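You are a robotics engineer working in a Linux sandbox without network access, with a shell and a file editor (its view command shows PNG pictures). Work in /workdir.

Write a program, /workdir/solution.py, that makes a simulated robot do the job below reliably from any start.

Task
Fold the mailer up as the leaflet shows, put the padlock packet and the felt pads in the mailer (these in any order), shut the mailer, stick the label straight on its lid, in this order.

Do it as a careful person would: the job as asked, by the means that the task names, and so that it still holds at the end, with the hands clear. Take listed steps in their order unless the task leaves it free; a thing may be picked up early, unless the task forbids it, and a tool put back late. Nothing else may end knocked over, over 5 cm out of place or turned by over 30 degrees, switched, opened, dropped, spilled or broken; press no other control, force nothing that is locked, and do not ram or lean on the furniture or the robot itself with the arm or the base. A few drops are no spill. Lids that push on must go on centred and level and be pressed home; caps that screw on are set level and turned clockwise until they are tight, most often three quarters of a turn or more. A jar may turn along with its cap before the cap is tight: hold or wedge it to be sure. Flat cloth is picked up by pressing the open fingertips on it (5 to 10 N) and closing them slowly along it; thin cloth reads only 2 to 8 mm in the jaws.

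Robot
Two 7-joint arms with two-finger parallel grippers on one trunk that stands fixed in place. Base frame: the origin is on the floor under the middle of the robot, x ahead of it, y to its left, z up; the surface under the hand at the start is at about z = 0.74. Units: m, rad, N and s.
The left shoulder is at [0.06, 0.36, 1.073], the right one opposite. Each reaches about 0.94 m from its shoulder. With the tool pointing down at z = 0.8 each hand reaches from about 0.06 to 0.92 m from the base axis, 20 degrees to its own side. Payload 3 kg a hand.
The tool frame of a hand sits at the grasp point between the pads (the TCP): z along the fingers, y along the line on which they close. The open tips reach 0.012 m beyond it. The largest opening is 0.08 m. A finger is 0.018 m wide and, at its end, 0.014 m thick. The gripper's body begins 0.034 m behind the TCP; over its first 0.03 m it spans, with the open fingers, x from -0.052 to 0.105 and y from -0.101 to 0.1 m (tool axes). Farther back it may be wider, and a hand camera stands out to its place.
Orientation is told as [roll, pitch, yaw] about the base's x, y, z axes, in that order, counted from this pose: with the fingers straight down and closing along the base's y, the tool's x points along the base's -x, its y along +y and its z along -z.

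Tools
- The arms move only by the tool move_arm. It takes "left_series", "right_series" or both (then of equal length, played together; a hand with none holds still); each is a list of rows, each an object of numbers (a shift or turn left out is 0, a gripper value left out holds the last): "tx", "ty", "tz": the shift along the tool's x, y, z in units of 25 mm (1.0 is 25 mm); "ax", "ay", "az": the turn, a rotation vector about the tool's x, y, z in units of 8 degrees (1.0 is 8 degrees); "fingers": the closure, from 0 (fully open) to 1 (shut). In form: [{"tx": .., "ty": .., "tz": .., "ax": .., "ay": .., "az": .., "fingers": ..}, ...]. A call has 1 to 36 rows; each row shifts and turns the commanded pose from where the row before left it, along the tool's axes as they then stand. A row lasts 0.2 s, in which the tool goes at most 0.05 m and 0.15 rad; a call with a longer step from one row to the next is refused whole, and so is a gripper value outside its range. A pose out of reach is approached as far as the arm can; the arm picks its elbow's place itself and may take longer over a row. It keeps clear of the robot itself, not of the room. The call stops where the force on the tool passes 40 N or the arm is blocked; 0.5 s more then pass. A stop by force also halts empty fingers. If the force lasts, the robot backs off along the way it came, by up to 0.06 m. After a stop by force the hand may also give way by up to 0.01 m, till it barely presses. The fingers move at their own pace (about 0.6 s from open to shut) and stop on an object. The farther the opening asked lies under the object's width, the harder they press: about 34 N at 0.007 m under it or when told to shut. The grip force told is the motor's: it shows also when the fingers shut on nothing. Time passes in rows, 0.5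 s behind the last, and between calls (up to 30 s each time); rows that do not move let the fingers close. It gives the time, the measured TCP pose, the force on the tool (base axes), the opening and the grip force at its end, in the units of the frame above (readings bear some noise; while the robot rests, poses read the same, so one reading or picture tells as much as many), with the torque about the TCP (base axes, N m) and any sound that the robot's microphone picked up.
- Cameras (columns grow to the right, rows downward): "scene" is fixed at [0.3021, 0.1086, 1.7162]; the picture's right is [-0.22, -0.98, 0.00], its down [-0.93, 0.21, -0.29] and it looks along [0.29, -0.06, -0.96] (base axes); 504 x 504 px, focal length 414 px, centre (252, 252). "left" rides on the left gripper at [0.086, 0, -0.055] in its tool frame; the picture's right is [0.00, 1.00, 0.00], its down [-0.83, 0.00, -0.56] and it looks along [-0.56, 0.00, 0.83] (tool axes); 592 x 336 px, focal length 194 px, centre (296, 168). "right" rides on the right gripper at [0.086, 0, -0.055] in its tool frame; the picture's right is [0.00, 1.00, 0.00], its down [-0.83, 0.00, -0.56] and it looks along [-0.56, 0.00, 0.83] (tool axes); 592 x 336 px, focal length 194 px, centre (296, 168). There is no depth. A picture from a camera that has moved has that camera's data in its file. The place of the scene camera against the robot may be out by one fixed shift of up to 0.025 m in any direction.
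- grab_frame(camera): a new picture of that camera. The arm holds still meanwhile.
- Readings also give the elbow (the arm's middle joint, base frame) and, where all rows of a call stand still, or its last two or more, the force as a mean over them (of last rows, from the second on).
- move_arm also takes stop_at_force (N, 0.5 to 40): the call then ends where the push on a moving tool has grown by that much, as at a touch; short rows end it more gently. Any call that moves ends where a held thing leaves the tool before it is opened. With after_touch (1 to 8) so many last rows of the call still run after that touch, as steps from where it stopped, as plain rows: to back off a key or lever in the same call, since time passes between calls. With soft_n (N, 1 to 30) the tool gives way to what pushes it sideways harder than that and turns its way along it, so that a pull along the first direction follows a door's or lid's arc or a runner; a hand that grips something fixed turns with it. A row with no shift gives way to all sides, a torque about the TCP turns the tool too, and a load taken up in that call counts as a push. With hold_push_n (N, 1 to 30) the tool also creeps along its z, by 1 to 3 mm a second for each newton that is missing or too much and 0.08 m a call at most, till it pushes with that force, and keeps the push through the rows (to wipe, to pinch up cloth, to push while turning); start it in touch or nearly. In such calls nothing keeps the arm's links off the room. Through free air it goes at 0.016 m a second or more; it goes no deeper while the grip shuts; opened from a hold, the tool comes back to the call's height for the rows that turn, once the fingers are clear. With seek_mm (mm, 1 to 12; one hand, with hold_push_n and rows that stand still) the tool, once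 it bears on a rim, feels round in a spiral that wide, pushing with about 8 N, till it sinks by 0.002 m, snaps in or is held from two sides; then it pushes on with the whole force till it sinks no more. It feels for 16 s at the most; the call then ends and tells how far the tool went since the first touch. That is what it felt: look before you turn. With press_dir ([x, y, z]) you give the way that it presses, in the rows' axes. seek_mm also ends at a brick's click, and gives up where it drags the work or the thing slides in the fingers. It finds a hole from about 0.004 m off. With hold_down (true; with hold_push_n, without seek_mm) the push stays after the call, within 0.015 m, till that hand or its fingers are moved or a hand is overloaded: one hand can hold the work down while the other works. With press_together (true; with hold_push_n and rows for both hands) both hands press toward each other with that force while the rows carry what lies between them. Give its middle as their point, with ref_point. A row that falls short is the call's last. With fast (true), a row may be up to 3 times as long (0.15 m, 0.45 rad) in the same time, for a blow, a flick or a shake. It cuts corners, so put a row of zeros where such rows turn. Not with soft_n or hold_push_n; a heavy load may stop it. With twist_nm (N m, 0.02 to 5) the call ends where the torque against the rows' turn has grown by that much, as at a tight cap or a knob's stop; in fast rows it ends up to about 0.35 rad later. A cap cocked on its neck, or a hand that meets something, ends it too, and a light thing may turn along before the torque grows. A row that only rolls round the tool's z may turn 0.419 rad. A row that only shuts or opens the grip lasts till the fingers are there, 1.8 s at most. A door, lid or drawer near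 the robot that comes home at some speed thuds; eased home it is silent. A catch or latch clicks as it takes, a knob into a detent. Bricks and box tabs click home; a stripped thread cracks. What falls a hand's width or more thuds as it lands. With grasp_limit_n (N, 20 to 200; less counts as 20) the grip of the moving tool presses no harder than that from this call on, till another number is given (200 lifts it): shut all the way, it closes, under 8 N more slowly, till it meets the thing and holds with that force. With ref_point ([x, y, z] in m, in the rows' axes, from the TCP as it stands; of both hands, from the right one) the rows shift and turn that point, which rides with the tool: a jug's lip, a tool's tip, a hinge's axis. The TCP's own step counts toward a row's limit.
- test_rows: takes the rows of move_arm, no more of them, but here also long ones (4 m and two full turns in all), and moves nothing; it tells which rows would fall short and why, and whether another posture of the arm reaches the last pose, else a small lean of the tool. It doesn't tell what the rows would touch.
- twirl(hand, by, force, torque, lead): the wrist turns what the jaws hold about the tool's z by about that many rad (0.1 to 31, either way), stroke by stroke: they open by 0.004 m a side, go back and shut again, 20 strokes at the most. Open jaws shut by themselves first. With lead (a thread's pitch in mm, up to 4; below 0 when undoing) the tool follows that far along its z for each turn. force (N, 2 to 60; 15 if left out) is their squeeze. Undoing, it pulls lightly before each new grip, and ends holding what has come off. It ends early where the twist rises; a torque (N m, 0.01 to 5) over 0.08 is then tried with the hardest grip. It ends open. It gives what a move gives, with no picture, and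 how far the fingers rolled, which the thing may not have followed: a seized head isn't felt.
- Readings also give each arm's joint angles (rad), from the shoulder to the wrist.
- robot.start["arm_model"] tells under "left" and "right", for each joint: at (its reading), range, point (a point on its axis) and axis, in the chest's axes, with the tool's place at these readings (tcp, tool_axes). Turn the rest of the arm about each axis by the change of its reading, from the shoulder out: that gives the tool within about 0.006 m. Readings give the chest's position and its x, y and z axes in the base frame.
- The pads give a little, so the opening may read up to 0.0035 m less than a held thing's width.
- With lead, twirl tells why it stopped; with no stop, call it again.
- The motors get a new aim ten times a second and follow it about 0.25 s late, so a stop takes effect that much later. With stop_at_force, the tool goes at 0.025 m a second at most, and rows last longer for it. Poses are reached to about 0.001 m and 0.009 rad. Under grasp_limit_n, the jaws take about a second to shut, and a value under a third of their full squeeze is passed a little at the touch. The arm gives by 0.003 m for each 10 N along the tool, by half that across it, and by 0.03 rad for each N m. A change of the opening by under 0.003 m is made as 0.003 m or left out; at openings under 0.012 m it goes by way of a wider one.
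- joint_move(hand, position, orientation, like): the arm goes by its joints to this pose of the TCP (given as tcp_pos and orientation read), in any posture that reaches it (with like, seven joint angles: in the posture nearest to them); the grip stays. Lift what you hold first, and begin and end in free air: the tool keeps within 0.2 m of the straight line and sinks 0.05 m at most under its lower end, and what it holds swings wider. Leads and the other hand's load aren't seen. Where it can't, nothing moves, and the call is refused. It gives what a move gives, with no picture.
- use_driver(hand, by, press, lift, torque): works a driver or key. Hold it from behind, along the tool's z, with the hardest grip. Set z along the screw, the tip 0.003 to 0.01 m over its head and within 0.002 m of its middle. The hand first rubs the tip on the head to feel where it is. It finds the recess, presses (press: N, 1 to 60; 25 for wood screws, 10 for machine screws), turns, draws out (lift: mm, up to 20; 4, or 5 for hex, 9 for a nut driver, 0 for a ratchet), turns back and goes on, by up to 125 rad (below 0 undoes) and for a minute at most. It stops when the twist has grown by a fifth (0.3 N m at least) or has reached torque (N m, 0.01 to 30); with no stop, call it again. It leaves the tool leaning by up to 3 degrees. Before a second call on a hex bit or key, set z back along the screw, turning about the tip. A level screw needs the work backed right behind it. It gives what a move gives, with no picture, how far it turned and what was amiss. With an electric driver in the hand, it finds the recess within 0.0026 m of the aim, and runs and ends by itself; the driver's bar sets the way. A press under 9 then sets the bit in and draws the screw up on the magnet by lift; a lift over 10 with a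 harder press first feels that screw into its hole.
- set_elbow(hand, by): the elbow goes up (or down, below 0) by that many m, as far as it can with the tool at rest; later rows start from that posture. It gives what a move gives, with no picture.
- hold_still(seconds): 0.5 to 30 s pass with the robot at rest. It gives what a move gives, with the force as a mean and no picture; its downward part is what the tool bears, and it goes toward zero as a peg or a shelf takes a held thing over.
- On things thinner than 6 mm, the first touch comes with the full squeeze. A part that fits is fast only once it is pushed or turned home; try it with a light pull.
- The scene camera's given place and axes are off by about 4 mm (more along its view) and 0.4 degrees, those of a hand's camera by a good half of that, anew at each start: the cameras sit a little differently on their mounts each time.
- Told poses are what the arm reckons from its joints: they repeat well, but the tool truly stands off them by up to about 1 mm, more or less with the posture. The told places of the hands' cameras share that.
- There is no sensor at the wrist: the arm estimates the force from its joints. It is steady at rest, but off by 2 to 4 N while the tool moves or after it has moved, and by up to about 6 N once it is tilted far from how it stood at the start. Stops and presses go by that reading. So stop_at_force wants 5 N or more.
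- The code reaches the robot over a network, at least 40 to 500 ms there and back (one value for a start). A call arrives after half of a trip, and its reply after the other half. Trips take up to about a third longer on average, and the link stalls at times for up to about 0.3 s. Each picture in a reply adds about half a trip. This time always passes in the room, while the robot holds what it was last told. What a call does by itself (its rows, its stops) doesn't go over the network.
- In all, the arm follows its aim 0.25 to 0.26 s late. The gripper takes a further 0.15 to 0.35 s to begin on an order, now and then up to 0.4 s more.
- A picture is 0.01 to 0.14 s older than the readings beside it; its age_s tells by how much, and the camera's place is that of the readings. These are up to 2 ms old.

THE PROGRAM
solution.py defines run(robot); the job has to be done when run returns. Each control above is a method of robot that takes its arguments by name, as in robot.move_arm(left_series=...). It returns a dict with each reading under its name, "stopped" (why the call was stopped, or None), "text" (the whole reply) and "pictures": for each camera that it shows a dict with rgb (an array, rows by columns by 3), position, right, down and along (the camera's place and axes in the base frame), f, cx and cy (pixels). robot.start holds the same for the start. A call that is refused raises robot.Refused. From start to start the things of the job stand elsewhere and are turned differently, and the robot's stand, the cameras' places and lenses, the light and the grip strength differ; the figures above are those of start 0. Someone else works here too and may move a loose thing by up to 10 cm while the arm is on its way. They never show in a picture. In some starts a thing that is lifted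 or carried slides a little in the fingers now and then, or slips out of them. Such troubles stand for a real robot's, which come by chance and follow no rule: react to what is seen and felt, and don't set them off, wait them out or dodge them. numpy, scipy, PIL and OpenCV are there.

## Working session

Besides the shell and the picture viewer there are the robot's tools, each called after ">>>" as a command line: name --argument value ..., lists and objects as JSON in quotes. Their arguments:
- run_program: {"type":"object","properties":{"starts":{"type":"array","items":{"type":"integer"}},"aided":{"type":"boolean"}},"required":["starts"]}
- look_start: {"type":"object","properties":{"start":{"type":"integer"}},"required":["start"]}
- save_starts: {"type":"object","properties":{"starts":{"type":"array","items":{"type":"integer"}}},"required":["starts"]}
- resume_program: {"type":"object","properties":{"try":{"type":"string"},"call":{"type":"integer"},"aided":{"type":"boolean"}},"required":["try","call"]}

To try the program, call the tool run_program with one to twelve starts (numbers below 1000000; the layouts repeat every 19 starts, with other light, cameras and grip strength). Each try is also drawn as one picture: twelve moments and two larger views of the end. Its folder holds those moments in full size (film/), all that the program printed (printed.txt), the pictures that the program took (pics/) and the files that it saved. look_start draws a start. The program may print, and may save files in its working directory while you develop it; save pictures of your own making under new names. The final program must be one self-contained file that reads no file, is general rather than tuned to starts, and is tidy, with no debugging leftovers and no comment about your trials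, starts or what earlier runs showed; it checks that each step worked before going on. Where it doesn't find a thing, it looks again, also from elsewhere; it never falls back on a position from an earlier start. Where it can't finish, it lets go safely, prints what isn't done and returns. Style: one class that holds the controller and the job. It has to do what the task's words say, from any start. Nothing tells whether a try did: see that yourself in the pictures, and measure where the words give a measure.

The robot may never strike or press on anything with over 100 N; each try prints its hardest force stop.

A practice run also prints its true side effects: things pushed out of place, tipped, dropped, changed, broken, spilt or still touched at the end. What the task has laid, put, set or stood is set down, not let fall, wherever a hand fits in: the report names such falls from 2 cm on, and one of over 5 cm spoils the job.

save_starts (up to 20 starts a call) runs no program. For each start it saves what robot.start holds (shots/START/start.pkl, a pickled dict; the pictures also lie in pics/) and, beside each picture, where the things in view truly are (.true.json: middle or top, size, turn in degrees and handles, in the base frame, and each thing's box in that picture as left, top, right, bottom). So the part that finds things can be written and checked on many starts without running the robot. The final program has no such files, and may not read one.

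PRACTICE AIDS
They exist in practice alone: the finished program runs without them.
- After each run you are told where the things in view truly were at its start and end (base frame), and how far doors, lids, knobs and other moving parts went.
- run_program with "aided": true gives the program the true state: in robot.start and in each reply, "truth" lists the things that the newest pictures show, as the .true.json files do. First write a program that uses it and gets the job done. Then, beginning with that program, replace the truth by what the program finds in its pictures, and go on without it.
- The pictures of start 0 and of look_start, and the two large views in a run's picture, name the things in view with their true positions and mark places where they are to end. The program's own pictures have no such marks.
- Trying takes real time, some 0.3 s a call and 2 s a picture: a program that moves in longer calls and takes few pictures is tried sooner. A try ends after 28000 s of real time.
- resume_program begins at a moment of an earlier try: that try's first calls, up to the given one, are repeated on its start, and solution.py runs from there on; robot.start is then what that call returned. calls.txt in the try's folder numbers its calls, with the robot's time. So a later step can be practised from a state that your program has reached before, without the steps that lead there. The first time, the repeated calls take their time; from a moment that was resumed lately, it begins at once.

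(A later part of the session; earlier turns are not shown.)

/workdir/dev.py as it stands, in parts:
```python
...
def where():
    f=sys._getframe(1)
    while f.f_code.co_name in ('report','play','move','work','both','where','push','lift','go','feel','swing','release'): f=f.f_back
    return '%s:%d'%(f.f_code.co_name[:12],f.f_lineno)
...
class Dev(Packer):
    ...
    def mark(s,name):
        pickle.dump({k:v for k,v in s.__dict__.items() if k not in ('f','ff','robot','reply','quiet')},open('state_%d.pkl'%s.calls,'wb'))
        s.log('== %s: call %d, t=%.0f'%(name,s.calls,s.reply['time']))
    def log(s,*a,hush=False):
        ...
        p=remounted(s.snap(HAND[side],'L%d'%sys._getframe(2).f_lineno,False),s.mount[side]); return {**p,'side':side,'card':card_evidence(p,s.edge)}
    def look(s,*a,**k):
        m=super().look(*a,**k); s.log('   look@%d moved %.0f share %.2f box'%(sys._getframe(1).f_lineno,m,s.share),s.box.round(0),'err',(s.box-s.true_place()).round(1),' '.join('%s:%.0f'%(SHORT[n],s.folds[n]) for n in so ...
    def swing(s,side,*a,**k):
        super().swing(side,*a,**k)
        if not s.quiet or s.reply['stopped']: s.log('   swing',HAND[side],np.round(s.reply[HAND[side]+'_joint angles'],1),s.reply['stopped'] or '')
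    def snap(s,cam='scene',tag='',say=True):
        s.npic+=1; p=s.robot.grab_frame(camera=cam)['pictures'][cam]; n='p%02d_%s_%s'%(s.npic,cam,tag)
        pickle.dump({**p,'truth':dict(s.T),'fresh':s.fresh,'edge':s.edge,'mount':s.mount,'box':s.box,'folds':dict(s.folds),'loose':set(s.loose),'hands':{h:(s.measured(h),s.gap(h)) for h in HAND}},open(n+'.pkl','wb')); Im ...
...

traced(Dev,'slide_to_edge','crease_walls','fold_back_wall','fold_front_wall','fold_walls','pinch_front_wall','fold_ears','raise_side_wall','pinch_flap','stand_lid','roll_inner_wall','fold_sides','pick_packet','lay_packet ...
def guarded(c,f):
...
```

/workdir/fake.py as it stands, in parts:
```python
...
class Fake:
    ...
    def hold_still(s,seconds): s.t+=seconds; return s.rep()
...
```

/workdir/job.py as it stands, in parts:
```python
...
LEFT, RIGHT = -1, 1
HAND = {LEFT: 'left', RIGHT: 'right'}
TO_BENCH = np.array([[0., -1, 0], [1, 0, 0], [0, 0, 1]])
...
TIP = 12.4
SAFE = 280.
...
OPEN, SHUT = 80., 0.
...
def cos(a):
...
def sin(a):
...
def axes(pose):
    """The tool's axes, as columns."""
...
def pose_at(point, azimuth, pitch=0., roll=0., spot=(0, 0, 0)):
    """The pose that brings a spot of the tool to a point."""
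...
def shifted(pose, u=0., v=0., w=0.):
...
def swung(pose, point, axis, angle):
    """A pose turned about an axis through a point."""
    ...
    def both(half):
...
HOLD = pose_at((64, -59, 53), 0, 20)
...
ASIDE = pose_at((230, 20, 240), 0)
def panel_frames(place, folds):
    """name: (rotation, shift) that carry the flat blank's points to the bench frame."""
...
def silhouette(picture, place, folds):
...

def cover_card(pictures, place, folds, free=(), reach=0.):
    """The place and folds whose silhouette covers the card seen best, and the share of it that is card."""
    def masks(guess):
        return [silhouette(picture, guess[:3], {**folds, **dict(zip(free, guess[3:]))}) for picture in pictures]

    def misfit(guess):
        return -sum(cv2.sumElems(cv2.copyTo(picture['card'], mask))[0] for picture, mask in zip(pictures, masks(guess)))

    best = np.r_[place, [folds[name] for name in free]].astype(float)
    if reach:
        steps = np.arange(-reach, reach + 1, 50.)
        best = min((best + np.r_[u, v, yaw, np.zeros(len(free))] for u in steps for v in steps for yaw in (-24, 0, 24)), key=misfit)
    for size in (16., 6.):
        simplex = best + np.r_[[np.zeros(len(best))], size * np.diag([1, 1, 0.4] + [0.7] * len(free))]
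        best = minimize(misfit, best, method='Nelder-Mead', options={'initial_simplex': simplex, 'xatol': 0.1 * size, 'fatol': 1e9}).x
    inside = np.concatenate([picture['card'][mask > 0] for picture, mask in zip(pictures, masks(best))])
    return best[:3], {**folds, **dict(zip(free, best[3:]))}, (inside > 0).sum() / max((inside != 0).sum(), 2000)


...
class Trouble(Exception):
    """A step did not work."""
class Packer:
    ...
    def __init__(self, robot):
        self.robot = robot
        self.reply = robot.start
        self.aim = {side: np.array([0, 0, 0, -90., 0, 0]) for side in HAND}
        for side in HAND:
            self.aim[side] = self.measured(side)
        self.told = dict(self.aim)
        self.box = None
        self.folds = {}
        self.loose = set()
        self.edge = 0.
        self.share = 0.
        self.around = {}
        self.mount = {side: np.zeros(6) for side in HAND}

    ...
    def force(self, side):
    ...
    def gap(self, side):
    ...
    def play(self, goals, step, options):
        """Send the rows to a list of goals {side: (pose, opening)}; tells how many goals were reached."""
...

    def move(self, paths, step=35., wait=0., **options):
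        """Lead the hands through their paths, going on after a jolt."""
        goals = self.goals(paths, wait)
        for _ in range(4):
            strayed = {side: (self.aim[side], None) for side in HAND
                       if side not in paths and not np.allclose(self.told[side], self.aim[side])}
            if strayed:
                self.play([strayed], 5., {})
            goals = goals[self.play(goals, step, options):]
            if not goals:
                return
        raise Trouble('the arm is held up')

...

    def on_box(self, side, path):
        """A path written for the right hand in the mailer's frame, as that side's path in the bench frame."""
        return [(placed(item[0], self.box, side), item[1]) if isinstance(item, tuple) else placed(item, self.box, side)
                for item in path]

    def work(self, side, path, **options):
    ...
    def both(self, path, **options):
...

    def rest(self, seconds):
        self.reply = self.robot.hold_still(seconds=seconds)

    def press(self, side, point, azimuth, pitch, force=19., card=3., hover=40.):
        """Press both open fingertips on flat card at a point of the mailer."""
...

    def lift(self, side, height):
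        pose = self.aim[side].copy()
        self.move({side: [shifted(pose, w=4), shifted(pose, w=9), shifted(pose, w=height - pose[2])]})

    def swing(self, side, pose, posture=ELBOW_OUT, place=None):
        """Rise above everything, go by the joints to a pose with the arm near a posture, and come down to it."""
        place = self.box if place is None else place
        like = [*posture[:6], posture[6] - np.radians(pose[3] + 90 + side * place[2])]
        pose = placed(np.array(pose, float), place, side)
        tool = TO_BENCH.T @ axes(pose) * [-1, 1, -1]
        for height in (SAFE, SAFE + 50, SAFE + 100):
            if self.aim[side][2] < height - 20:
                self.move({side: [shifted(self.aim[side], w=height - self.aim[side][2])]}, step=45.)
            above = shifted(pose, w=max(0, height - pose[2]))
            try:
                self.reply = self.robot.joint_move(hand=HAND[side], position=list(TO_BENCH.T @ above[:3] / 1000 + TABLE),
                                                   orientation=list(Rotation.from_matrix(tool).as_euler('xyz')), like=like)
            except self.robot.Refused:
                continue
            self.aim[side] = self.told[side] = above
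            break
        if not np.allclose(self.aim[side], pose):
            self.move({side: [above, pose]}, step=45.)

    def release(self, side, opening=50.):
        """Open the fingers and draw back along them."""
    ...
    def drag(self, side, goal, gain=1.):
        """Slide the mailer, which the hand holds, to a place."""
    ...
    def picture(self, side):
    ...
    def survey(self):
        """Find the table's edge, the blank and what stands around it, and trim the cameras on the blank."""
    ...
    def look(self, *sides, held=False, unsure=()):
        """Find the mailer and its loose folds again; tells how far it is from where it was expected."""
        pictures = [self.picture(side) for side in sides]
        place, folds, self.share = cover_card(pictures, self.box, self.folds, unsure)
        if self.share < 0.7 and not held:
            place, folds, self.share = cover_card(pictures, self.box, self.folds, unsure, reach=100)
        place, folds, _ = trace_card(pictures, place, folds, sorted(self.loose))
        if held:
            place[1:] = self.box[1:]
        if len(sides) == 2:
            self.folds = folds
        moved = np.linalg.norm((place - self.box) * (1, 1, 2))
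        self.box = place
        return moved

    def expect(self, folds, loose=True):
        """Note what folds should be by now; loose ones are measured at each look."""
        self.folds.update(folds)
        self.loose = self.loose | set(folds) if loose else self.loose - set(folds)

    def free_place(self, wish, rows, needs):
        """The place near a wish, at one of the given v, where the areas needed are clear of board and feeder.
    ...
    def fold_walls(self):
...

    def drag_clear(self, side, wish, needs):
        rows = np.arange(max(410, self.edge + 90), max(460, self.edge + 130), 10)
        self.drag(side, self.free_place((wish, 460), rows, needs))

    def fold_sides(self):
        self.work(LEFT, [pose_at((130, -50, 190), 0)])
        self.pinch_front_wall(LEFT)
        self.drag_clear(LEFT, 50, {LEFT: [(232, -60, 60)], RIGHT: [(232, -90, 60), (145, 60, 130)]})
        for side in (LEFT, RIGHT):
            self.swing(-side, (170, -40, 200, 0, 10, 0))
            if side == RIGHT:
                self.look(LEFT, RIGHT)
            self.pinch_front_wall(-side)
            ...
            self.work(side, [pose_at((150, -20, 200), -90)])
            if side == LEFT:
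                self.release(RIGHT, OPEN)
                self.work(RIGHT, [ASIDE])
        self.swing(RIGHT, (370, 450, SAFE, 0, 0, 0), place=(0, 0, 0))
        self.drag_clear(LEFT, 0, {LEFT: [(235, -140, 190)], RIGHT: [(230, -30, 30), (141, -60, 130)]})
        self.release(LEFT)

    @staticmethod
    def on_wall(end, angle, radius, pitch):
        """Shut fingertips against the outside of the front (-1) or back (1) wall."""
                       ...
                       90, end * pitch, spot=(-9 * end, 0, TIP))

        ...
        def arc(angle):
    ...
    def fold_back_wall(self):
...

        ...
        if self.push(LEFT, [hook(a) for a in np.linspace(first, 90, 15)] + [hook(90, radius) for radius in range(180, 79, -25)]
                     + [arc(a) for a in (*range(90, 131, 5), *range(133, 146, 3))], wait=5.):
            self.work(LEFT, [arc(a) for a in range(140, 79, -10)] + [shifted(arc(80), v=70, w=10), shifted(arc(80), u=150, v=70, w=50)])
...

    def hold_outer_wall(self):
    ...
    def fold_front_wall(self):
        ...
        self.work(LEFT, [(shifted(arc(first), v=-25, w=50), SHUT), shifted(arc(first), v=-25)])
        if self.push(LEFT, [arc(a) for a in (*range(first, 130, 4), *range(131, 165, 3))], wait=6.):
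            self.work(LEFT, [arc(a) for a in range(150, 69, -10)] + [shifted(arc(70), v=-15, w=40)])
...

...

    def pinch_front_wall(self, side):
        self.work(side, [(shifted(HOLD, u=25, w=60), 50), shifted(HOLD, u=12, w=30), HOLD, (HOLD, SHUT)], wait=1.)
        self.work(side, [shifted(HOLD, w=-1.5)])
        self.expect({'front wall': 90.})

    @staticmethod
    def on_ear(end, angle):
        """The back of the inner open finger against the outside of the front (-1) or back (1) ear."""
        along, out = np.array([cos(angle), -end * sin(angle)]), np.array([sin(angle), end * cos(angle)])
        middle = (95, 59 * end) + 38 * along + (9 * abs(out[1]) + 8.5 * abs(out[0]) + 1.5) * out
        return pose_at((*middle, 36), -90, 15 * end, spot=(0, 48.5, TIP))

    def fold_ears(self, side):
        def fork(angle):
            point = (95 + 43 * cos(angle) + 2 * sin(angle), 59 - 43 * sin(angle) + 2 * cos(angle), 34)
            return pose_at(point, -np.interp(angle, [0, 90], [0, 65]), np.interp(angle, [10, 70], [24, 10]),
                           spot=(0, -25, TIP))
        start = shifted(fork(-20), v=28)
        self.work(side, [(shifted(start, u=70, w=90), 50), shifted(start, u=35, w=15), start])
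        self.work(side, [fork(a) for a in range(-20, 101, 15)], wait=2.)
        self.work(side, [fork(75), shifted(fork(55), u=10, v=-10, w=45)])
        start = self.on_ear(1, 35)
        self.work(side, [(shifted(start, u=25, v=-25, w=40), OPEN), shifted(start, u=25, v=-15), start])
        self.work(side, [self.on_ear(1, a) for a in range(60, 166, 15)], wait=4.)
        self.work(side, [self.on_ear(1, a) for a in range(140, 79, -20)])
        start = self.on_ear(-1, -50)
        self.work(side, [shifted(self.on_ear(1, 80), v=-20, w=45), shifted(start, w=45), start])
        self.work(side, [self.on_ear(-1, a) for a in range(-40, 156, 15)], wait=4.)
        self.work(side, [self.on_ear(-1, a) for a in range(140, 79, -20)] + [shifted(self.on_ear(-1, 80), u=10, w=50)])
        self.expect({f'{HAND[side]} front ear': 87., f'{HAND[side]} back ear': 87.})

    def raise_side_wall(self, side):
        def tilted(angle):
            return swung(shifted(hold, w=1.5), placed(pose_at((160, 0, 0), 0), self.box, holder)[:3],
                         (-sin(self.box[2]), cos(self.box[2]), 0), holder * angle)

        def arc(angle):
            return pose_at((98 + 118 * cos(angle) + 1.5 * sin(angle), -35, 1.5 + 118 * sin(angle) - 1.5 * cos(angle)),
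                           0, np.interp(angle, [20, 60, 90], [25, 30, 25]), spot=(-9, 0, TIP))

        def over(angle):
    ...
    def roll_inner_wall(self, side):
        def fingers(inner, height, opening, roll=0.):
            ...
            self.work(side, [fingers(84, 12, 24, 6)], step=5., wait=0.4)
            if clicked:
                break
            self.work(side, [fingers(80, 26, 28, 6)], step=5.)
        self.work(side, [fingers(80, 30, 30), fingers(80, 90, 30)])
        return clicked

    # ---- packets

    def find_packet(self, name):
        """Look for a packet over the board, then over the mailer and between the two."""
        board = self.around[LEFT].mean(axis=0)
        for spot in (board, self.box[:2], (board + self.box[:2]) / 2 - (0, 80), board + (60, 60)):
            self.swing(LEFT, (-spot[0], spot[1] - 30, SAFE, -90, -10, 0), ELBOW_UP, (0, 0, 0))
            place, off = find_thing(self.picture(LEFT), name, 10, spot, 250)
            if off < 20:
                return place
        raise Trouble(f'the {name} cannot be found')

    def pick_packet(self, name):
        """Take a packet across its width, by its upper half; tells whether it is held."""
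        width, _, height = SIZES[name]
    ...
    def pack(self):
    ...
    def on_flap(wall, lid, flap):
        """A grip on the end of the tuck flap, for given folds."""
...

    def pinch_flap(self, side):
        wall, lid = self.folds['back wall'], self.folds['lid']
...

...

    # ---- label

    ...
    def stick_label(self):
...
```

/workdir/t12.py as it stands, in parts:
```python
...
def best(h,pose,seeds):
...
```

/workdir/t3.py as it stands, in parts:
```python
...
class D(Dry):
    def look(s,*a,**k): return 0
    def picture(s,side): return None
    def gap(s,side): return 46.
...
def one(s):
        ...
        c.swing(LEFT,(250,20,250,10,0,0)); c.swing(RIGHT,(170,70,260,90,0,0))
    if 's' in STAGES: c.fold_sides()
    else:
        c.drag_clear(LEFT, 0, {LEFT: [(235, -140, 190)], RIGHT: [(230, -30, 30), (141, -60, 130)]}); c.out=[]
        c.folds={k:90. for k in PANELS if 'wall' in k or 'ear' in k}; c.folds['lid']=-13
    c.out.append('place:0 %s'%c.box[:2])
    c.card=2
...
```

```bash
cd /workdir && ls runs/042_start8/state*; cat > solution.py <<'E'
import sys; sys.path.insert(0,'/workdir')
from dev import *
def run(robot):
    c=Dev(robot,resume=('042_start8',54))
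    def f():
        c.lift(RIGHT, 30)
        c.work(RIGHT, [pose_at((20, -40, 120), -90, 10), pose_at((150, 0, SAFE), -90)])
        c.swing(RIGHT, (170, 70, SAFE, 90, 0, 0))
        c.swing(LEFT, (250, 20, SAFE, 10, 0, 0))
        c.look(LEFT, RIGHT, unsure=['back wall'])
        c.hold_outer_wall()
        c.work(LEFT, c.TO_FRONT)
        def arc(angle):
            return shifted(c.on_wall(-1, angle, np.interp(angle, [100, 140], [52, 57]), 30), u=-8)
        c.work(LEFT, [(shifted(arc(33), v=-25, w=50), SHUT), shifted(arc(33), v=-25)])
        c.work(LEFT,[arc(a) for a in range(33,131,4)])
        c.mark('at130')
        for a in range(132,167,2):
            c.log('angle',a); c.work(LEFT,[arc(a)],wait=0.4)
        c.rest(4)
        c.work(LEFT, [arc(a) for a in range(150, 69, -10)] + [shifted(arc(70), v=-15, w=40)])
        c.snap()
    guarded(c,f)
E
```

```text
runs/042_start8/state_101.pkl
runs/042_start8/state_20.pkl
runs/042_start8/state_39.pkl
runs/042_start8/state_54.pkl
runs/042_start8/state_68.pkl
runs/042_start8/state_79.pkl
runs/042_start8/state_90.pkl
```

>>> resume_program --try "042_start8" --call 54 --aided true

```text
start 8: the program ran to its end; ended at 175 s after 32 calls; force stops 0; side effects: order right side is still touched; order right inner is still touched; picture: runs/043_start8/film.png
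truly, at the start (base frame, m): mailer middle [0.366, -0.046, 0.741], turned -103.0 degrees; padlock packet middle [0.405, 0.326, 0.765], turned -123.0 degrees; mailer inside top [0.37, -0.047, 0.743], turned -103.0 degrees; felt pads middle [0.485, 0.266, 0.763], turned -132.0 degrees; address label middle [0.494, -0.343, 0.815], turned -94.0 degrees; mailer right lid wing middle [0.516, -0.195, 0.741], turned to 0.0 degrees (shut 90.0, open 0.0); label feeder middle [0.534, -0.346, 0.777], turned -94.0 degrees; mailer right back ear middle [0.425, -0.185, 0.741], turned to 0.0 degrees (shut 90.0, open 0.0); mailer lid middle [0.541, -0.088, 0.741], turned to -0.0 degrees (shut 90.0, open 0.0); order board middle [0.445, 0.296, 0.747], turned -127.0 degrees; mailer back wall middle [0.454, -0.067, 0.741], turned to -0.0 degrees (shut 90.0, open 0.0); mailer right outer wall middle [0.336, -0.173, 0.741], turned to -0.0 degrees (shut 90.0, open 0.0); mailer tuck flap middle [0.624, -0.107, 0.741], turned to -0.0 degrees (shut 90.0, open 0.0); mailer right wall top middle [0.328, -0.206, 0.741], turned to 0.0 degrees (shut 90.0, open 0.0); mailer right inner wall middle [0.32, -0.24, 0.741], turned to 0.0 degrees (shut 90.0, open 0.0); mailer left inner wall middle [0.412, 0.148, 0.741], turned to 0.0 degrees (shut 90.0, open 0.0)
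truly, at the end (base frame, m): mailer middle [0.312, -0.036, 0.741], turned -91.0 degrees; padlock packet middle [0.405, 0.326, 0.765], turned -123.0 degrees; mailer inside top [0.316, -0.036, 0.743], turned -91.0 degrees; felt pads middle [0.485, 0.266, 0.763], turned -132.0 degrees; address label middle [0.494, -0.343, 0.815], turned -94.0 degrees; mailer right wall top middle [0.309, -0.201, 0.741], turned to -0.0 degrees (shut 90.0, open 0.0); mailer right outer wall middle [0.31, -0.166, 0.741], turned to -0.0 degrees (shut 90.0, open 0.0); mailer right inner wall middle [0.308, -0.235, 0.741], turned to 0.0 degrees (shut 90.0, open 0.0); mailer right back ear middle [0.377, -0.159, 0.771], turned to -0.8 degrees (shut 90.0, open 0.0); mailer front wall middle [0.255, -0.035, 0.773], turned to 93.8 degrees (shut 90.0, open 0.0); mailer right front ear middle [0.239, -0.152, 0.773], turned to -33.1 degrees (shut 90.0, open 0.0); mailer left front ear middle [0.244, 0.082, 0.773], turned to -31.7 degrees (shut 90.0, open 0.0); mailer right lid wing middle [0.413, -0.149, 0.854], turned to 0.3 degrees (shut 90.0, open 0.0); mailer back wall middle [0.38, -0.038, 0.772], turned to 74.9 degrees (shut 90.0, open 0.0); mailer left outer wall middle [0.315, 0.094, 0.742], turned to 0.0 degrees (shut 90.0, open 0.0); mailer left wall top middle [0.316, 0.128, 0.742], turned to -0.0 degrees (shut 90.0, open 0.0)
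truly, parts that move: mailer right lid wing turns from 90 (shut) to 0 (open) degrees: 0 at the start, 0 to 0.3 on the way, 0.3 at the end; mailer right back ear turns from 90 (shut) to 0 (open) degrees: 0 at the start, -7.3 to 0.1 on the way, -0.8 at the end; mailer lid turns from 90 (shut) to 0 (open) degrees: -0 at the start, -31.6 to 3.5 on the way, -12.9 at the end; mailer back wall turns from 90 (shut) to 0 (open) degrees: -0 at the start, -0 to 138.4 on the way, 74.9 at the end; mailer right outer wall turns from 90 (shut) to 0 (open) degrees: -0 at the start, -0 to 1.3 on the way, -0 at the end; mailer tuck flap turns from 90 (shut) to 0 (open) degrees: -0 at the start, -1.3 to 0.2 on the way, -1.3 at the end; mailer right wall top turns from 90 (shut) to 0 (open) degrees: 0 at the start, 0 to 0 on the way, -0 at the end; mailer right inner wall turns from 90 (shut) to 0 (open) degrees: 0 at the start, 0 to 0 on the way, 0 at the end
```

```bash
cd /workdir && sed 's/~\?LID=-13 //; s/{[^}]*}//' runs/043_start8/log.txt | awk '/at130/{f=1} f' | awk '/^angle/{printf "\n%s ",$2;next}{printf "%s ",$0}' | tr -s ' ' | cut -c1-200
```

```text
== at130: call 65, t=145 
132 66 146.1 f:19 L[-37 -38 50] F[-2 -3 -1] BW=75 FW=127 box[-1 3 1|-1] t0 
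134 67 147.3 f:19 L[-37 -36 50] F[-2 -4 -1] BW=75 FW=129 box[-1 3 1|-1] t0 
136 68 148.6 f:19 L[-37 -34 48] F[-2 -4 -0] BW=75 FW=132 box[-1 3 1|-1] t0 
138 69 149.9 f:19 L[-37 -32 47] F[0 -5 1] BW=75 FW=134 box[-1 3 1|-1] t0 
140 70 151.1 f:19 L[-37 -31 46] F[-0 -6 0] BW=75 rFE=-2 lFE=-2 FW=136 box[-1 3 1|-1] t0 
142 71 152.4 f:19 L[-37 -30 45] F[0 -6 1] BW=75 rFE=-4 lFE=-3 FW=137 box[-1 3 1|-1] t0 
144 72 153.6 f:19 L[-37 -29 44] F[0 -5 2] BW=75 rFE=-6 lFE=-6 FW=139 box[-1 3 1|-1] t0 
146 73 154.9 f:19 L[-37 -28 43] e[0 -1 2|0] F[-0 -4 3] BW=75 rFE=-8 lFE=-8 FW=141 box[-1 3 1|-1] t0 
148 74 156.2 f:19 L[-37 -27 42] e[-0 -2 2|0] F[-0 -6 6] BW=75 rFE=-12 lFE=-12 FW=142 box[-1 3 1|-1] t0 
150 75 157.4 f:19 L[-37 -26 41] e[0 -1 3|0] F[-2 -4 9] BW=75 rFE=-16 lFE=-16 FW=144 box[-1 3 1|-1] t0 
152 76 158.7 f:19 L[-37 -25 39] e[-0 -2 3|0] F[-2 -4 10] BW=75 rFE=-20 lFE=-20 FW=146 box[-1 3 1|-1] t0 
154 77 160.0 f:19 L[-37 -24 38] e[0 -2 4|0] F[-2 -3 12] BW=75 rFE=-24 lFE=-24 FW=147 box[-1 3 1|-1] t0 
156 78 161.2 f:19 L[-37 -23 37] e[0 -2 4|0] F[-1 -3 13] BW=75 rFE=-28 lFE=-28 FW=149 box[-1 3 1|-1] t0 
158 79 162.5 f:19 L[-37 -23 36] e[-0 -2 5|0] F[-2 -4 17] BW=75 rFE=-32 lFE=-32 FW=150 box[-1 3 1|-1] t0 
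160 80 163.7 f:19 L[-37 -22 35] e[0 -2 6|0] F[-3 -5 19] BW=75 rFE=-38 lFE=-38 FW=152 box[-1 3 1|-1] t0 
162 81 165.0 f:19 L[-37 -21 33] e[0 -2 7|0] F[-3 -6 21] BW=75 rFE=-47 lFE=-47 FW=154 box[-1 3 1|-1] t0 
164 82 166.3 f:19 L[-37 -20 32] e[0 -2 7|0] F[1 -7 23] BW=75 rFE=-59 lFE=-58 FW=157 box[-1 3 1|-1] t0 
166 83 167.5 f:19 L[-37 -20 31] e[0 -2 9|0] F[-3 -6 28] BW=75 rFE=-61 lFE=-59 FW=157 box[-1 3 1|-1] t0 85 175.0 f:21 L[-37 -107 96] BW=75 rFE=-33 lFE=-32 FW=94 box[-1 3 1|-1] t0 () BW=75 rFE=-33 lFE=-
```

```bash
cd /workdir && python3 - <<'E'
s=open('job.py').read()
def rep(old,new):
    global s
    assert s.count(old)==1,(s.count(old),old); s=s.replace(old,new)
def between(a,b,new):
    global s
    i=s.index(a); j=s.index(b,i) if b else len(s); s=s[:i]+new+s[j:]

between("    def move(self, paths","    def on_box(",'''    def follow(self, goals, step, tries):
        """Play goals, going on after a jolt with the other hand back at its aim; tells how many were reached."""
        done = 0
        for _ in range(tries):
            strayed = {side: (self.aim[side], None) for side in HAND
                       if side not in goals[0] and not np.allclose(self.told[side], self.aim[side])}
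            if strayed:
                self.play([strayed], 5., {})
            done += self.play(goals[done:], step, {})
            if done == len(goals):
                break
        return done

    def move(self, paths, step=35., wait=0.):
        goals = self.goals(paths, wait)
        if self.follow(goals, step, 5) < len(goals):
            raise Trouble('the arm is held up')

    def push(self, side, path, step=35., wait=0.):
        """Follow a path in the mailer's frame; if the hand is held up, go back the way it came."""
        way = [self.aim[side]] + self.on_box(side, path)
        done = self.follow(self.goals({side: way[1:]}, wait), step, 3)
        if done < len(path):
            self.move({side: way[done::-1]})
        return done >= len(path)

''')
rep("""    def rest(self, seconds):
        self.reply = self.robot.hold_still(seconds=seconds)

""","""    def holds_card(self, side):
        return 1.2 < self.gap(side) < 5

""")
rep("""    def lift(self, side, height):""","""    def bear(self, side, force):
        \"\"\"Go down in small steps until the hand presses with a force.\"\"\"
        force += self.force(side)[2]
        for _ in range(7):
            missing = force - self.force(side)[2]
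            if missing < 2.5:
                return True
            self.move({side: [shifted(self.aim[side], w=-0.25 * min(missing, 16))]}, step=2.)
        return False

    def lift(self, side, height):""")
rep("""        tool = TO_BENCH.T @ axes(pose) * [-1, 1, -1]
        for height in (SAFE, SAFE + 50, SAFE + 100):
""","""        if posture == self.posture[side] and np.all(abs(pose - self.aim[side]) < (50, 50, 80, 20, 20, 20)):
            return self.move({side: [pose]})
        self.posture[side] = posture
        tool = TO_BENCH.T @ axes(pose) * [-1, 1, -1]
        for height in (SAFE, SAFE + 50, SAFE + 100):
""")
rep("""        self.told = dict(self.aim)
""","""        self.told = dict(self.aim)
        self.posture = dict.fromkeys(HAND)
""")
rep("""        self.share = 0.
""","""        self.share = 0.
        self.views = []
""")
rep('''def cover_card(pictures, place, folds, free=(), reach=0.):
    """The place and folds whose silhouette covers the card seen best, and the share of it that is card."""
    def masks(guess):
        return [silhouette(picture, guess[:3], {**folds, **dict(zip(free, guess[3:]))}) for picture in pictures]

    def misfit(guess):
        return -sum(cv2.sumElems(cv2.copyTo(picture['card'], mask))[0] for picture, mask in zip(pictures, masks(guess)))
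''','''def covered(pictures, place, folds):
    """How much more card than table the mailer's silhouette covers."""
    return sum(cv2.sumElems(cv2.copyTo(picture['card'], silhouette(picture, place, folds)))[0] for picture in pictures)


def cover_card(pictures, place, folds, free=(), reach=0.):
    """The place and folds whose silhouette covers the card seen best, and the share of it that is card."""
    def misfit(guess):
        return -covered(pictures, guess[:3], {**folds, **dict(zip(free, guess[3:]))})
''')
rep("""    inside = np.concatenate([picture['card'][mask > 0] for picture, mask in zip(pictures, masks(best))])
    return best[:3], {**folds, **dict(zip(free, best[3:]))}, (inside > 0).sum() / max((inside != 0).sum(), 2000)
""","""    place, folds = best[:3], {**folds, **dict(zip(free, best[3:]))}
    inside = np.concatenate([picture['card'][silhouette(picture, place, folds) > 0] for picture in pictures])
    return place, folds, (inside > 0).sum() / max((inside != 0).sum(), 2000)
""")
rep("""        pictures = [self.picture(side) for side in sides]
        place, folds, self.share""","""        self.views = pictures = [self.picture(side) for side in sides]
        place, folds, self.share""")
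rep("""    def expect(self, folds, loose=True):""",'''    def look_from_aside(self, unsure=()):
        for side in HAND:
            self.swing(side, ASIDE)
        return self.look(LEFT, RIGHT, unsure=unsure)

    def looks_more_like(self, folds):
        """Whether the last pictures agree better with other folds than with those noted."""
        return covered(self.views, self.box, {**self.folds, **folds}) > covered(self.views, self.box, self.folds)

    def expect(self, folds, loose=True):''')

rep("+ [arc(a) for a in (*range(90, 131, 5), *range(133, 146, 3))], wait=5.):","+ [arc(a) for a in (*range(90, 126, 5), *range(127, 146))], wait=3.):")
rep("[arc(a) for a in (*range(first, 130, 4), *range(131, 165, 3))], wait=6.):","[arc(a) for a in (*range(first, 138, 4), *np.arange(139, 164, 0.5))], wait=3.):")

between("    def fold_sides(self):","    @staticmethod\n    def on_wall",'')
between("    def drag_clear(","    @staticmethod\n    def on_wall",'')
between("    def pinch_front_wall(","    @staticmethod\n    def on_ear",'''    def pinch_front_wall(self, side):
        self.work(side, [(shifted(HOLD, u=25, w=60), 50), shifted(HOLD, u=12, w=30), HOLD, (HOLD, SHUT)], wait=1.)
        self.work(side, [shifted(HOLD, w=-1.5)])
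        return self.holds_card(side)

    def take_front_wall(self, side):
        """Pinch the front wall, looking for it again as long as the fingers miss it."""
        for _ in range(3):
            self.work(side, [pose_at((130, -50, 190), 0)])
            if self.pinch_front_wall(side):
                return self.expect({'front wall': 90.})
            self.release(side)
            self.look_from_aside()
        raise Trouble('the front wall cannot be gripped')

    def drag_clear(self, side, wish, needs):
        rows = np.arange(max(410, self.edge + 90), max(460, self.edge + 130), 10)
        self.drag(side, self.free_place((wish, 460), rows, needs))

    def fold_left_side(self):
        self.take_front_wall(LEFT)
        self.drag_clear(LEFT, 50, {LEFT: [(232, -60, 60)], RIGHT: [(232, -90, 60), (145, 60, 130)]})
        self.swing(RIGHT, (170, -40, 200, 0, 10, 0))
        self.pinch_front_wall(RIGHT)
        self.release(LEFT)
        self.work(LEFT, [pose_at((220, -20, SAFE), 0, 0)])
        self.crease_side(LEFT)
        self.release(RIGHT)
        self.both([ASIDE])
        for _ in range(3):
            self.take_flap(RIGHT)
            self.stand_lid(RIGHT, -12., 8.)
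            if self.roll_inner_wall(LEFT):
                return self.bend_lid_back()
            self.release(RIGHT, OPEN)
            self.expect({'back wall': 75.})
        raise Trouble('the left wall does not lock')

    def fold_right_side(self):
        self.swing(LEFT, (170, -40, 200, 0, 10, 0))
        self.look(LEFT, RIGHT)
        self.take_front_wall(LEFT)
        self.drag_clear(LEFT, -50, {LEFT: [(105, -60, 60)], RIGHT: [(305, -140, 150), (200, 150, 230)]})
        self.crease_side(RIGHT)
        if not any(self.roll_inner_wall(RIGHT) for _ in range(3)):
            raise Trouble('the right wall does not lock')
        self.swing(RIGHT, (370, 450, SAFE, 0, 0, 0), place=(0, 0, 0))
        self.drag_clear(LEFT, 0, {LEFT: [(235, -140, 190)], RIGHT: [(230, -30, 30), (141, -60, 130)]})
        self.release(LEFT)

    def crease_side(self, side):
        """While the other hand holds the front wall, fold a side's ears in and bend its three creases."""
        self.swing(side, (250, 0, 200, -30, 0, 0))
        self.look(side, held=True)
        self.fold_ears(side)
        self.raise_side_wall(side)

''')
rep("""        self.work(side, [fingers(80, 30, 30), fingers(80, 90, 30)])
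        return clicked
""","""        if clicked:
            self.work(side, [fingers(80, 30, 30), fingers(80, 90, 30), pose_at((150, -20, 200), -90)])
            self.expect({f'{HAND[side]} {part}': 90. for part in ('front ear', 'back ear', 'outer wall', 'wall top', 'inner wall')}
                        | {'front wall': 90., 'back wall': 90.}, loose=False)
        else:
            self.work(side, [fingers(70, 30, 45), fingers(55, 45, OPEN), fingers(55, 110, OPEN), pose_at((170, -20, 200), -90)], step=10.)
        return clicked

    def bend_lid_back(self):
        \"\"\"Hold the locked wall and bend the lid back by its flap, so that the right wing is out of the way.\"\"\"
        wall = pose_at((95, -8, 42), -90)
        self.work(LEFT, [(shifted(wall, w=50), 44), wall, (wall, SHUT)], wait=1.)
        self.work(LEFT, [shifted(wall, w=-1.5)])
        self.work(RIGHT, [self.on_flap(90, *folds) for folds in np.linspace((-12, 8), (-92, 105), 16)], wait=3.)
        self.work(RIGHT, [self.on_flap(90, *folds) for folds in np.linspace((-85, 98), (-50, 57), 6)])
        self.expect({'lid': -50., 'tuck flap': 57.})
        self.release(RIGHT)
        self.release(LEFT, 40.)
        self.move({LEFT: self.on_box(LEFT, [pose_at((150, -20, 200), -90)]), RIGHT: self.on_box(RIGHT, [ASIDE])})
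""")

between("    def pinch_flap(","    # ---- label",'''    def take_flap(self, side):
        """Look at the mailer and pinch its tuck flap."""
        for _ in range(3):
            self.look_from_aside()
            folds = [self.folds.get(name, 0.) for name in ('back wall', 'lid', 'tuck flap')]
            grip = self.on_flap(*folds)
            grip = swung(grip, grip[:3], (1, 0, 0), max(0, 70 - sum(folds)))
            self.work(side, [(shifted(grip, u=90, w=50), OPEN), shifted(grip, *(-45 * axes(grip)[:, 2])), grip, (grip, SHUT)], wait=1.)
            if self.holds_card(side):
                return self.expect({'tuck flap': folds[2] + max(0, 70 - sum(folds)) / 2})
            self.release(side, OPEN)
        raise Trouble('the tuck flap cannot be gripped')

    def stand_lid(self, side, lid, flap):
        """With the flap held, bring the back wall upright and lid and flap to angles, and press the mailer on the table."""
        now = [self.folds[name] for name in ('back wall', 'lid', 'tuck flap')]
        path = [self.on_flap(*folds) for folds in np.linspace(now, (90.5, lid, flap), 7)[1:]]
        self.work(side, path + [shifted(path[-1], w=-2.5)], step=8.)
        self.expect({'lid': lid, 'tuck flap': flap})
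        self.folds['back wall'] = 90.

    def fold_wing(self, side):
        """While the other hand holds the lid by its flap, fold a wing in."""
        def arc(angle):
            along, out = np.array([cos(angle), sin(angle)]), np.array([sin(angle), -cos(angle)])
            u, depth = (87.2, 0) + 42 * along + (9 * abs(out[1]) + 8.5 * abs(out[0]) + 1.5) * out
            point = (u, 59 - 70 * sin(lid) - depth * cos(lid), 64.4 + 70 * cos(lid) - depth * sin(lid))
            return pose_at(point, -90, 0, np.interp(angle, [0, 80], [-17, -10]), spot=(0, 48.5, TIP))
        lid, flap = -28., 40.
        self.take_flap(-side)
        self.stand_lid(-side, lid, flap)
        start = shifted(arc(-12), v=14)
        self.work(side, [(shifted(start, u=45, v=-40, w=60), OPEN), shifted(start, u=35), start])
        self.work(side, [arc(a) for a in range(5, 156, 15)], wait=3.)
        self.work(side, [arc(a) for a in range(140, 79, -20)] + [shifted(arc(80), u=50, w=30)])
        self.stand_lid(-side, -42., 54.)
        self.release(-side)
        self.both([ASIDE])
        self.expect({f'{HAND[side]} lid wing': 88.})

    def fold_wings(self):
        for side in (RIGHT, LEFT):
            for _ in range(3):
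                self.fold_wing(side)
                self.look(LEFT, RIGHT)
                if not self.looks_more_like({f'{HAND[side]} lid wing': 10.}):
                    break
                self.expect({f'{HAND[side]} lid wing': 10.})
            else:
                raise Trouble(f'the {HAND[side]} wing does not stay folded')

    def shut_lid(self):
        """Lead the lid down by its flap, squeeze the flap in behind the front wall and press the lid home."""
        def outside(panel, v, lid, flap=0.):
            rotation, shift = panel_frames((0, 0, 0), {'back wall': 90, 'lid': lid, 'tuck flap': flap})[panel]
            return rotation @ (-10, v, 0) + shift

        def lead(lid):
            return pose_at(outside('tuck flap', 267, lid, np.interp(lid, [0, 50], [58, 78])), 0, spot=(0, 35, TIP)), 70

        def astride(lid, flap):
            front, back = outside('tuck flap', 267, lid, flap), outside('lid', 207, lid)
            _, v, w = back - front
            return pose_at((front + back) / 2, 0, 0, np.degrees(np.arctan2(w, v)), spot=(0, 0, TIP)), np.hypot(v, w)

        def on_lid(lid, roll, opening):
            return pose_at(outside('lid', 207, lid), 0, 0, roll, spot=(0, -opening / 2, TIP)), opening
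        first = int(min(self.folds['lid'], 45)) - 14
        start, _ = lead(first)
        self.work(RIGHT, [(shifted(start, u=110, v=-40, w=80), 70), shifted(start, w=60), start])
        self.work(RIGHT, [lead(lid) for lid in range(first, 48, 5)])
        self.work(RIGHT, [astride(*folds) for folds in np.linspace((50, 80), (55, 118), 10)], wait=0.6)
        self.work(RIGHT, [astride(*folds) for folds in ((57, 118), (59, 118), (61, 117), (63, 115), (65, 112), (67, 109), (69, 106))])
        self.work(RIGHT, [on_lid(70, 22, 44), on_lid(71, 14, 56), on_lid(72, 8, 70)], wait=0.4)
        self.work(RIGHT, [on_lid(lid, 8, 70) for lid in range(74, 91, 2)])
        self.bear(RIGHT, 12.)
        self.lift(RIGHT, 170)

    def close_mailer(self):
        self.fold_wings()
        wall = pose_at((100, 0, 69), 0, 42, spot=(0, 0, TIP))
        for _ in range(4):
            self.work(LEFT, [(shifted(wall, u=70, w=70), 60), shifted(wall, u=15, w=20), wall])
            if self.bear(LEFT, 20.):
                self.shut_lid()
                self.expect({'lid': 65., 'tuck flap': 75.})
            self.lift(LEFT, 130)
            self.both([ASIDE])
            self.look(LEFT, RIGHT, unsure=['lid', 'tuck flap'])
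            if self.folds['lid'] > 82:
                return self.expect({'lid': 90., 'tuck flap': 90., 'left lid wing': 90., 'right lid wing': 90.}, loose=False)
        raise Trouble('the lid does not stay shut')

''')
open('job.py','w').write(s)
d=open('dev.py').read()
d=d.replace("'pinch_flap','stand_lid','roll_inner_wall','fold_sides','pick_packet','lay_packet','pack','fold_wing','fold_tuck_flap','shut_lid'","'take_flap','stand_lid','roll_inner_wall','bend_lid_back','fold_left_side','fold_right_side','pick_packet','lay_packet','pack','fold_wing','fold_wings','shut_lid'")
d=d.replace("('report','play','move',","('report','play','follow','bear','move',")
d=d.replace("k not in ('f','ff','robot','reply','quiet')","k not in ('f','ff','robot','reply','quiet','views')")
d=d.replace("    def swing(s,side","""    def looks_more_like(s,folds):
        r=super().looks_more_like(folds); s.log('   more like',folds,r,'%.0f'%(covered(s.views,s.box,{**s.folds,**folds})-covered(s.views,s.box,s.folds))); return r
    def swing(s,side""")
open('dev.py','w').write(d)
t=open('t3.py').read()
t=t.replace("c.fold_sides()","c.fold_left_side(); c.fold_right_side()").replace("c.folds['lid']=-13\n","c.folds['lid']=-50; c.folds['tuck flap']=57\n")
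t=t.replace("    def look(s,*a,**k): return 0\n","""    def look(s,*a,**k):
        if 'lid' in k.get('unsure',()): s.folds['lid']=90
        return 0
    def holds_card(s,side): return True
    def looks_more_like(s,f): return False
    def bear(s,side,f): s.move({side:[shifted(s.aim[side],w=-3)]}); return True
""")
open('t3.py','w').write(t)
E
export OMP_NUM_THREADS=1 OPENBLAS_NUM_THREADS=1; time ST=spcl W=330 timeout 560 python3 t3.py 0 8 9 12 6 11
```

```text
place:0 6 0{[ 20. 458.]} 8{[ 80. 420.]} 9{[130. 450.]} 12{[ 20. 450.]} 6{[  0. 450.]} 11{[ 20. 460.]}
roll_inner_w:810 6 0{arms 3 l7/body} 8{arms 3 l7/body} 9{arms 3 l7/body} 12{arms 3 l7/body} 6{arms 3 l7/body} 11{arms 3 l7/body}
lay_label:1044 1 9{r:q4}
stick_label:1057 1 9{r:q4}
time:9999 6 0{457} 8{451} 9{451} 12{450} 6{457} 11{450}
real	1m5.547s
user	1m57.103s
sys	0m11.759s
```

```bash
cd /workdir && cat > solution.py <<'E'
import sys; sys.path.insert(0,'/workdir')
from dev import *
def run(robot):
    c=Dev(robot); c.quiet=True
    def f():
        c.survey(); c.log('edge',c.edge)
        c.fold_walls()
        c.fold_left_side()
        c.fold_right_side()
        c.things=('padlock packet','felt pads')
        c.pack()
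        c.things=()
        c.close_mailer()
        c.things=('address label',)
        c.stick_label()
        c.snap()
    guarded(c,f)
E
cp solution.py full_driver.py
```

```text
(no output)
```

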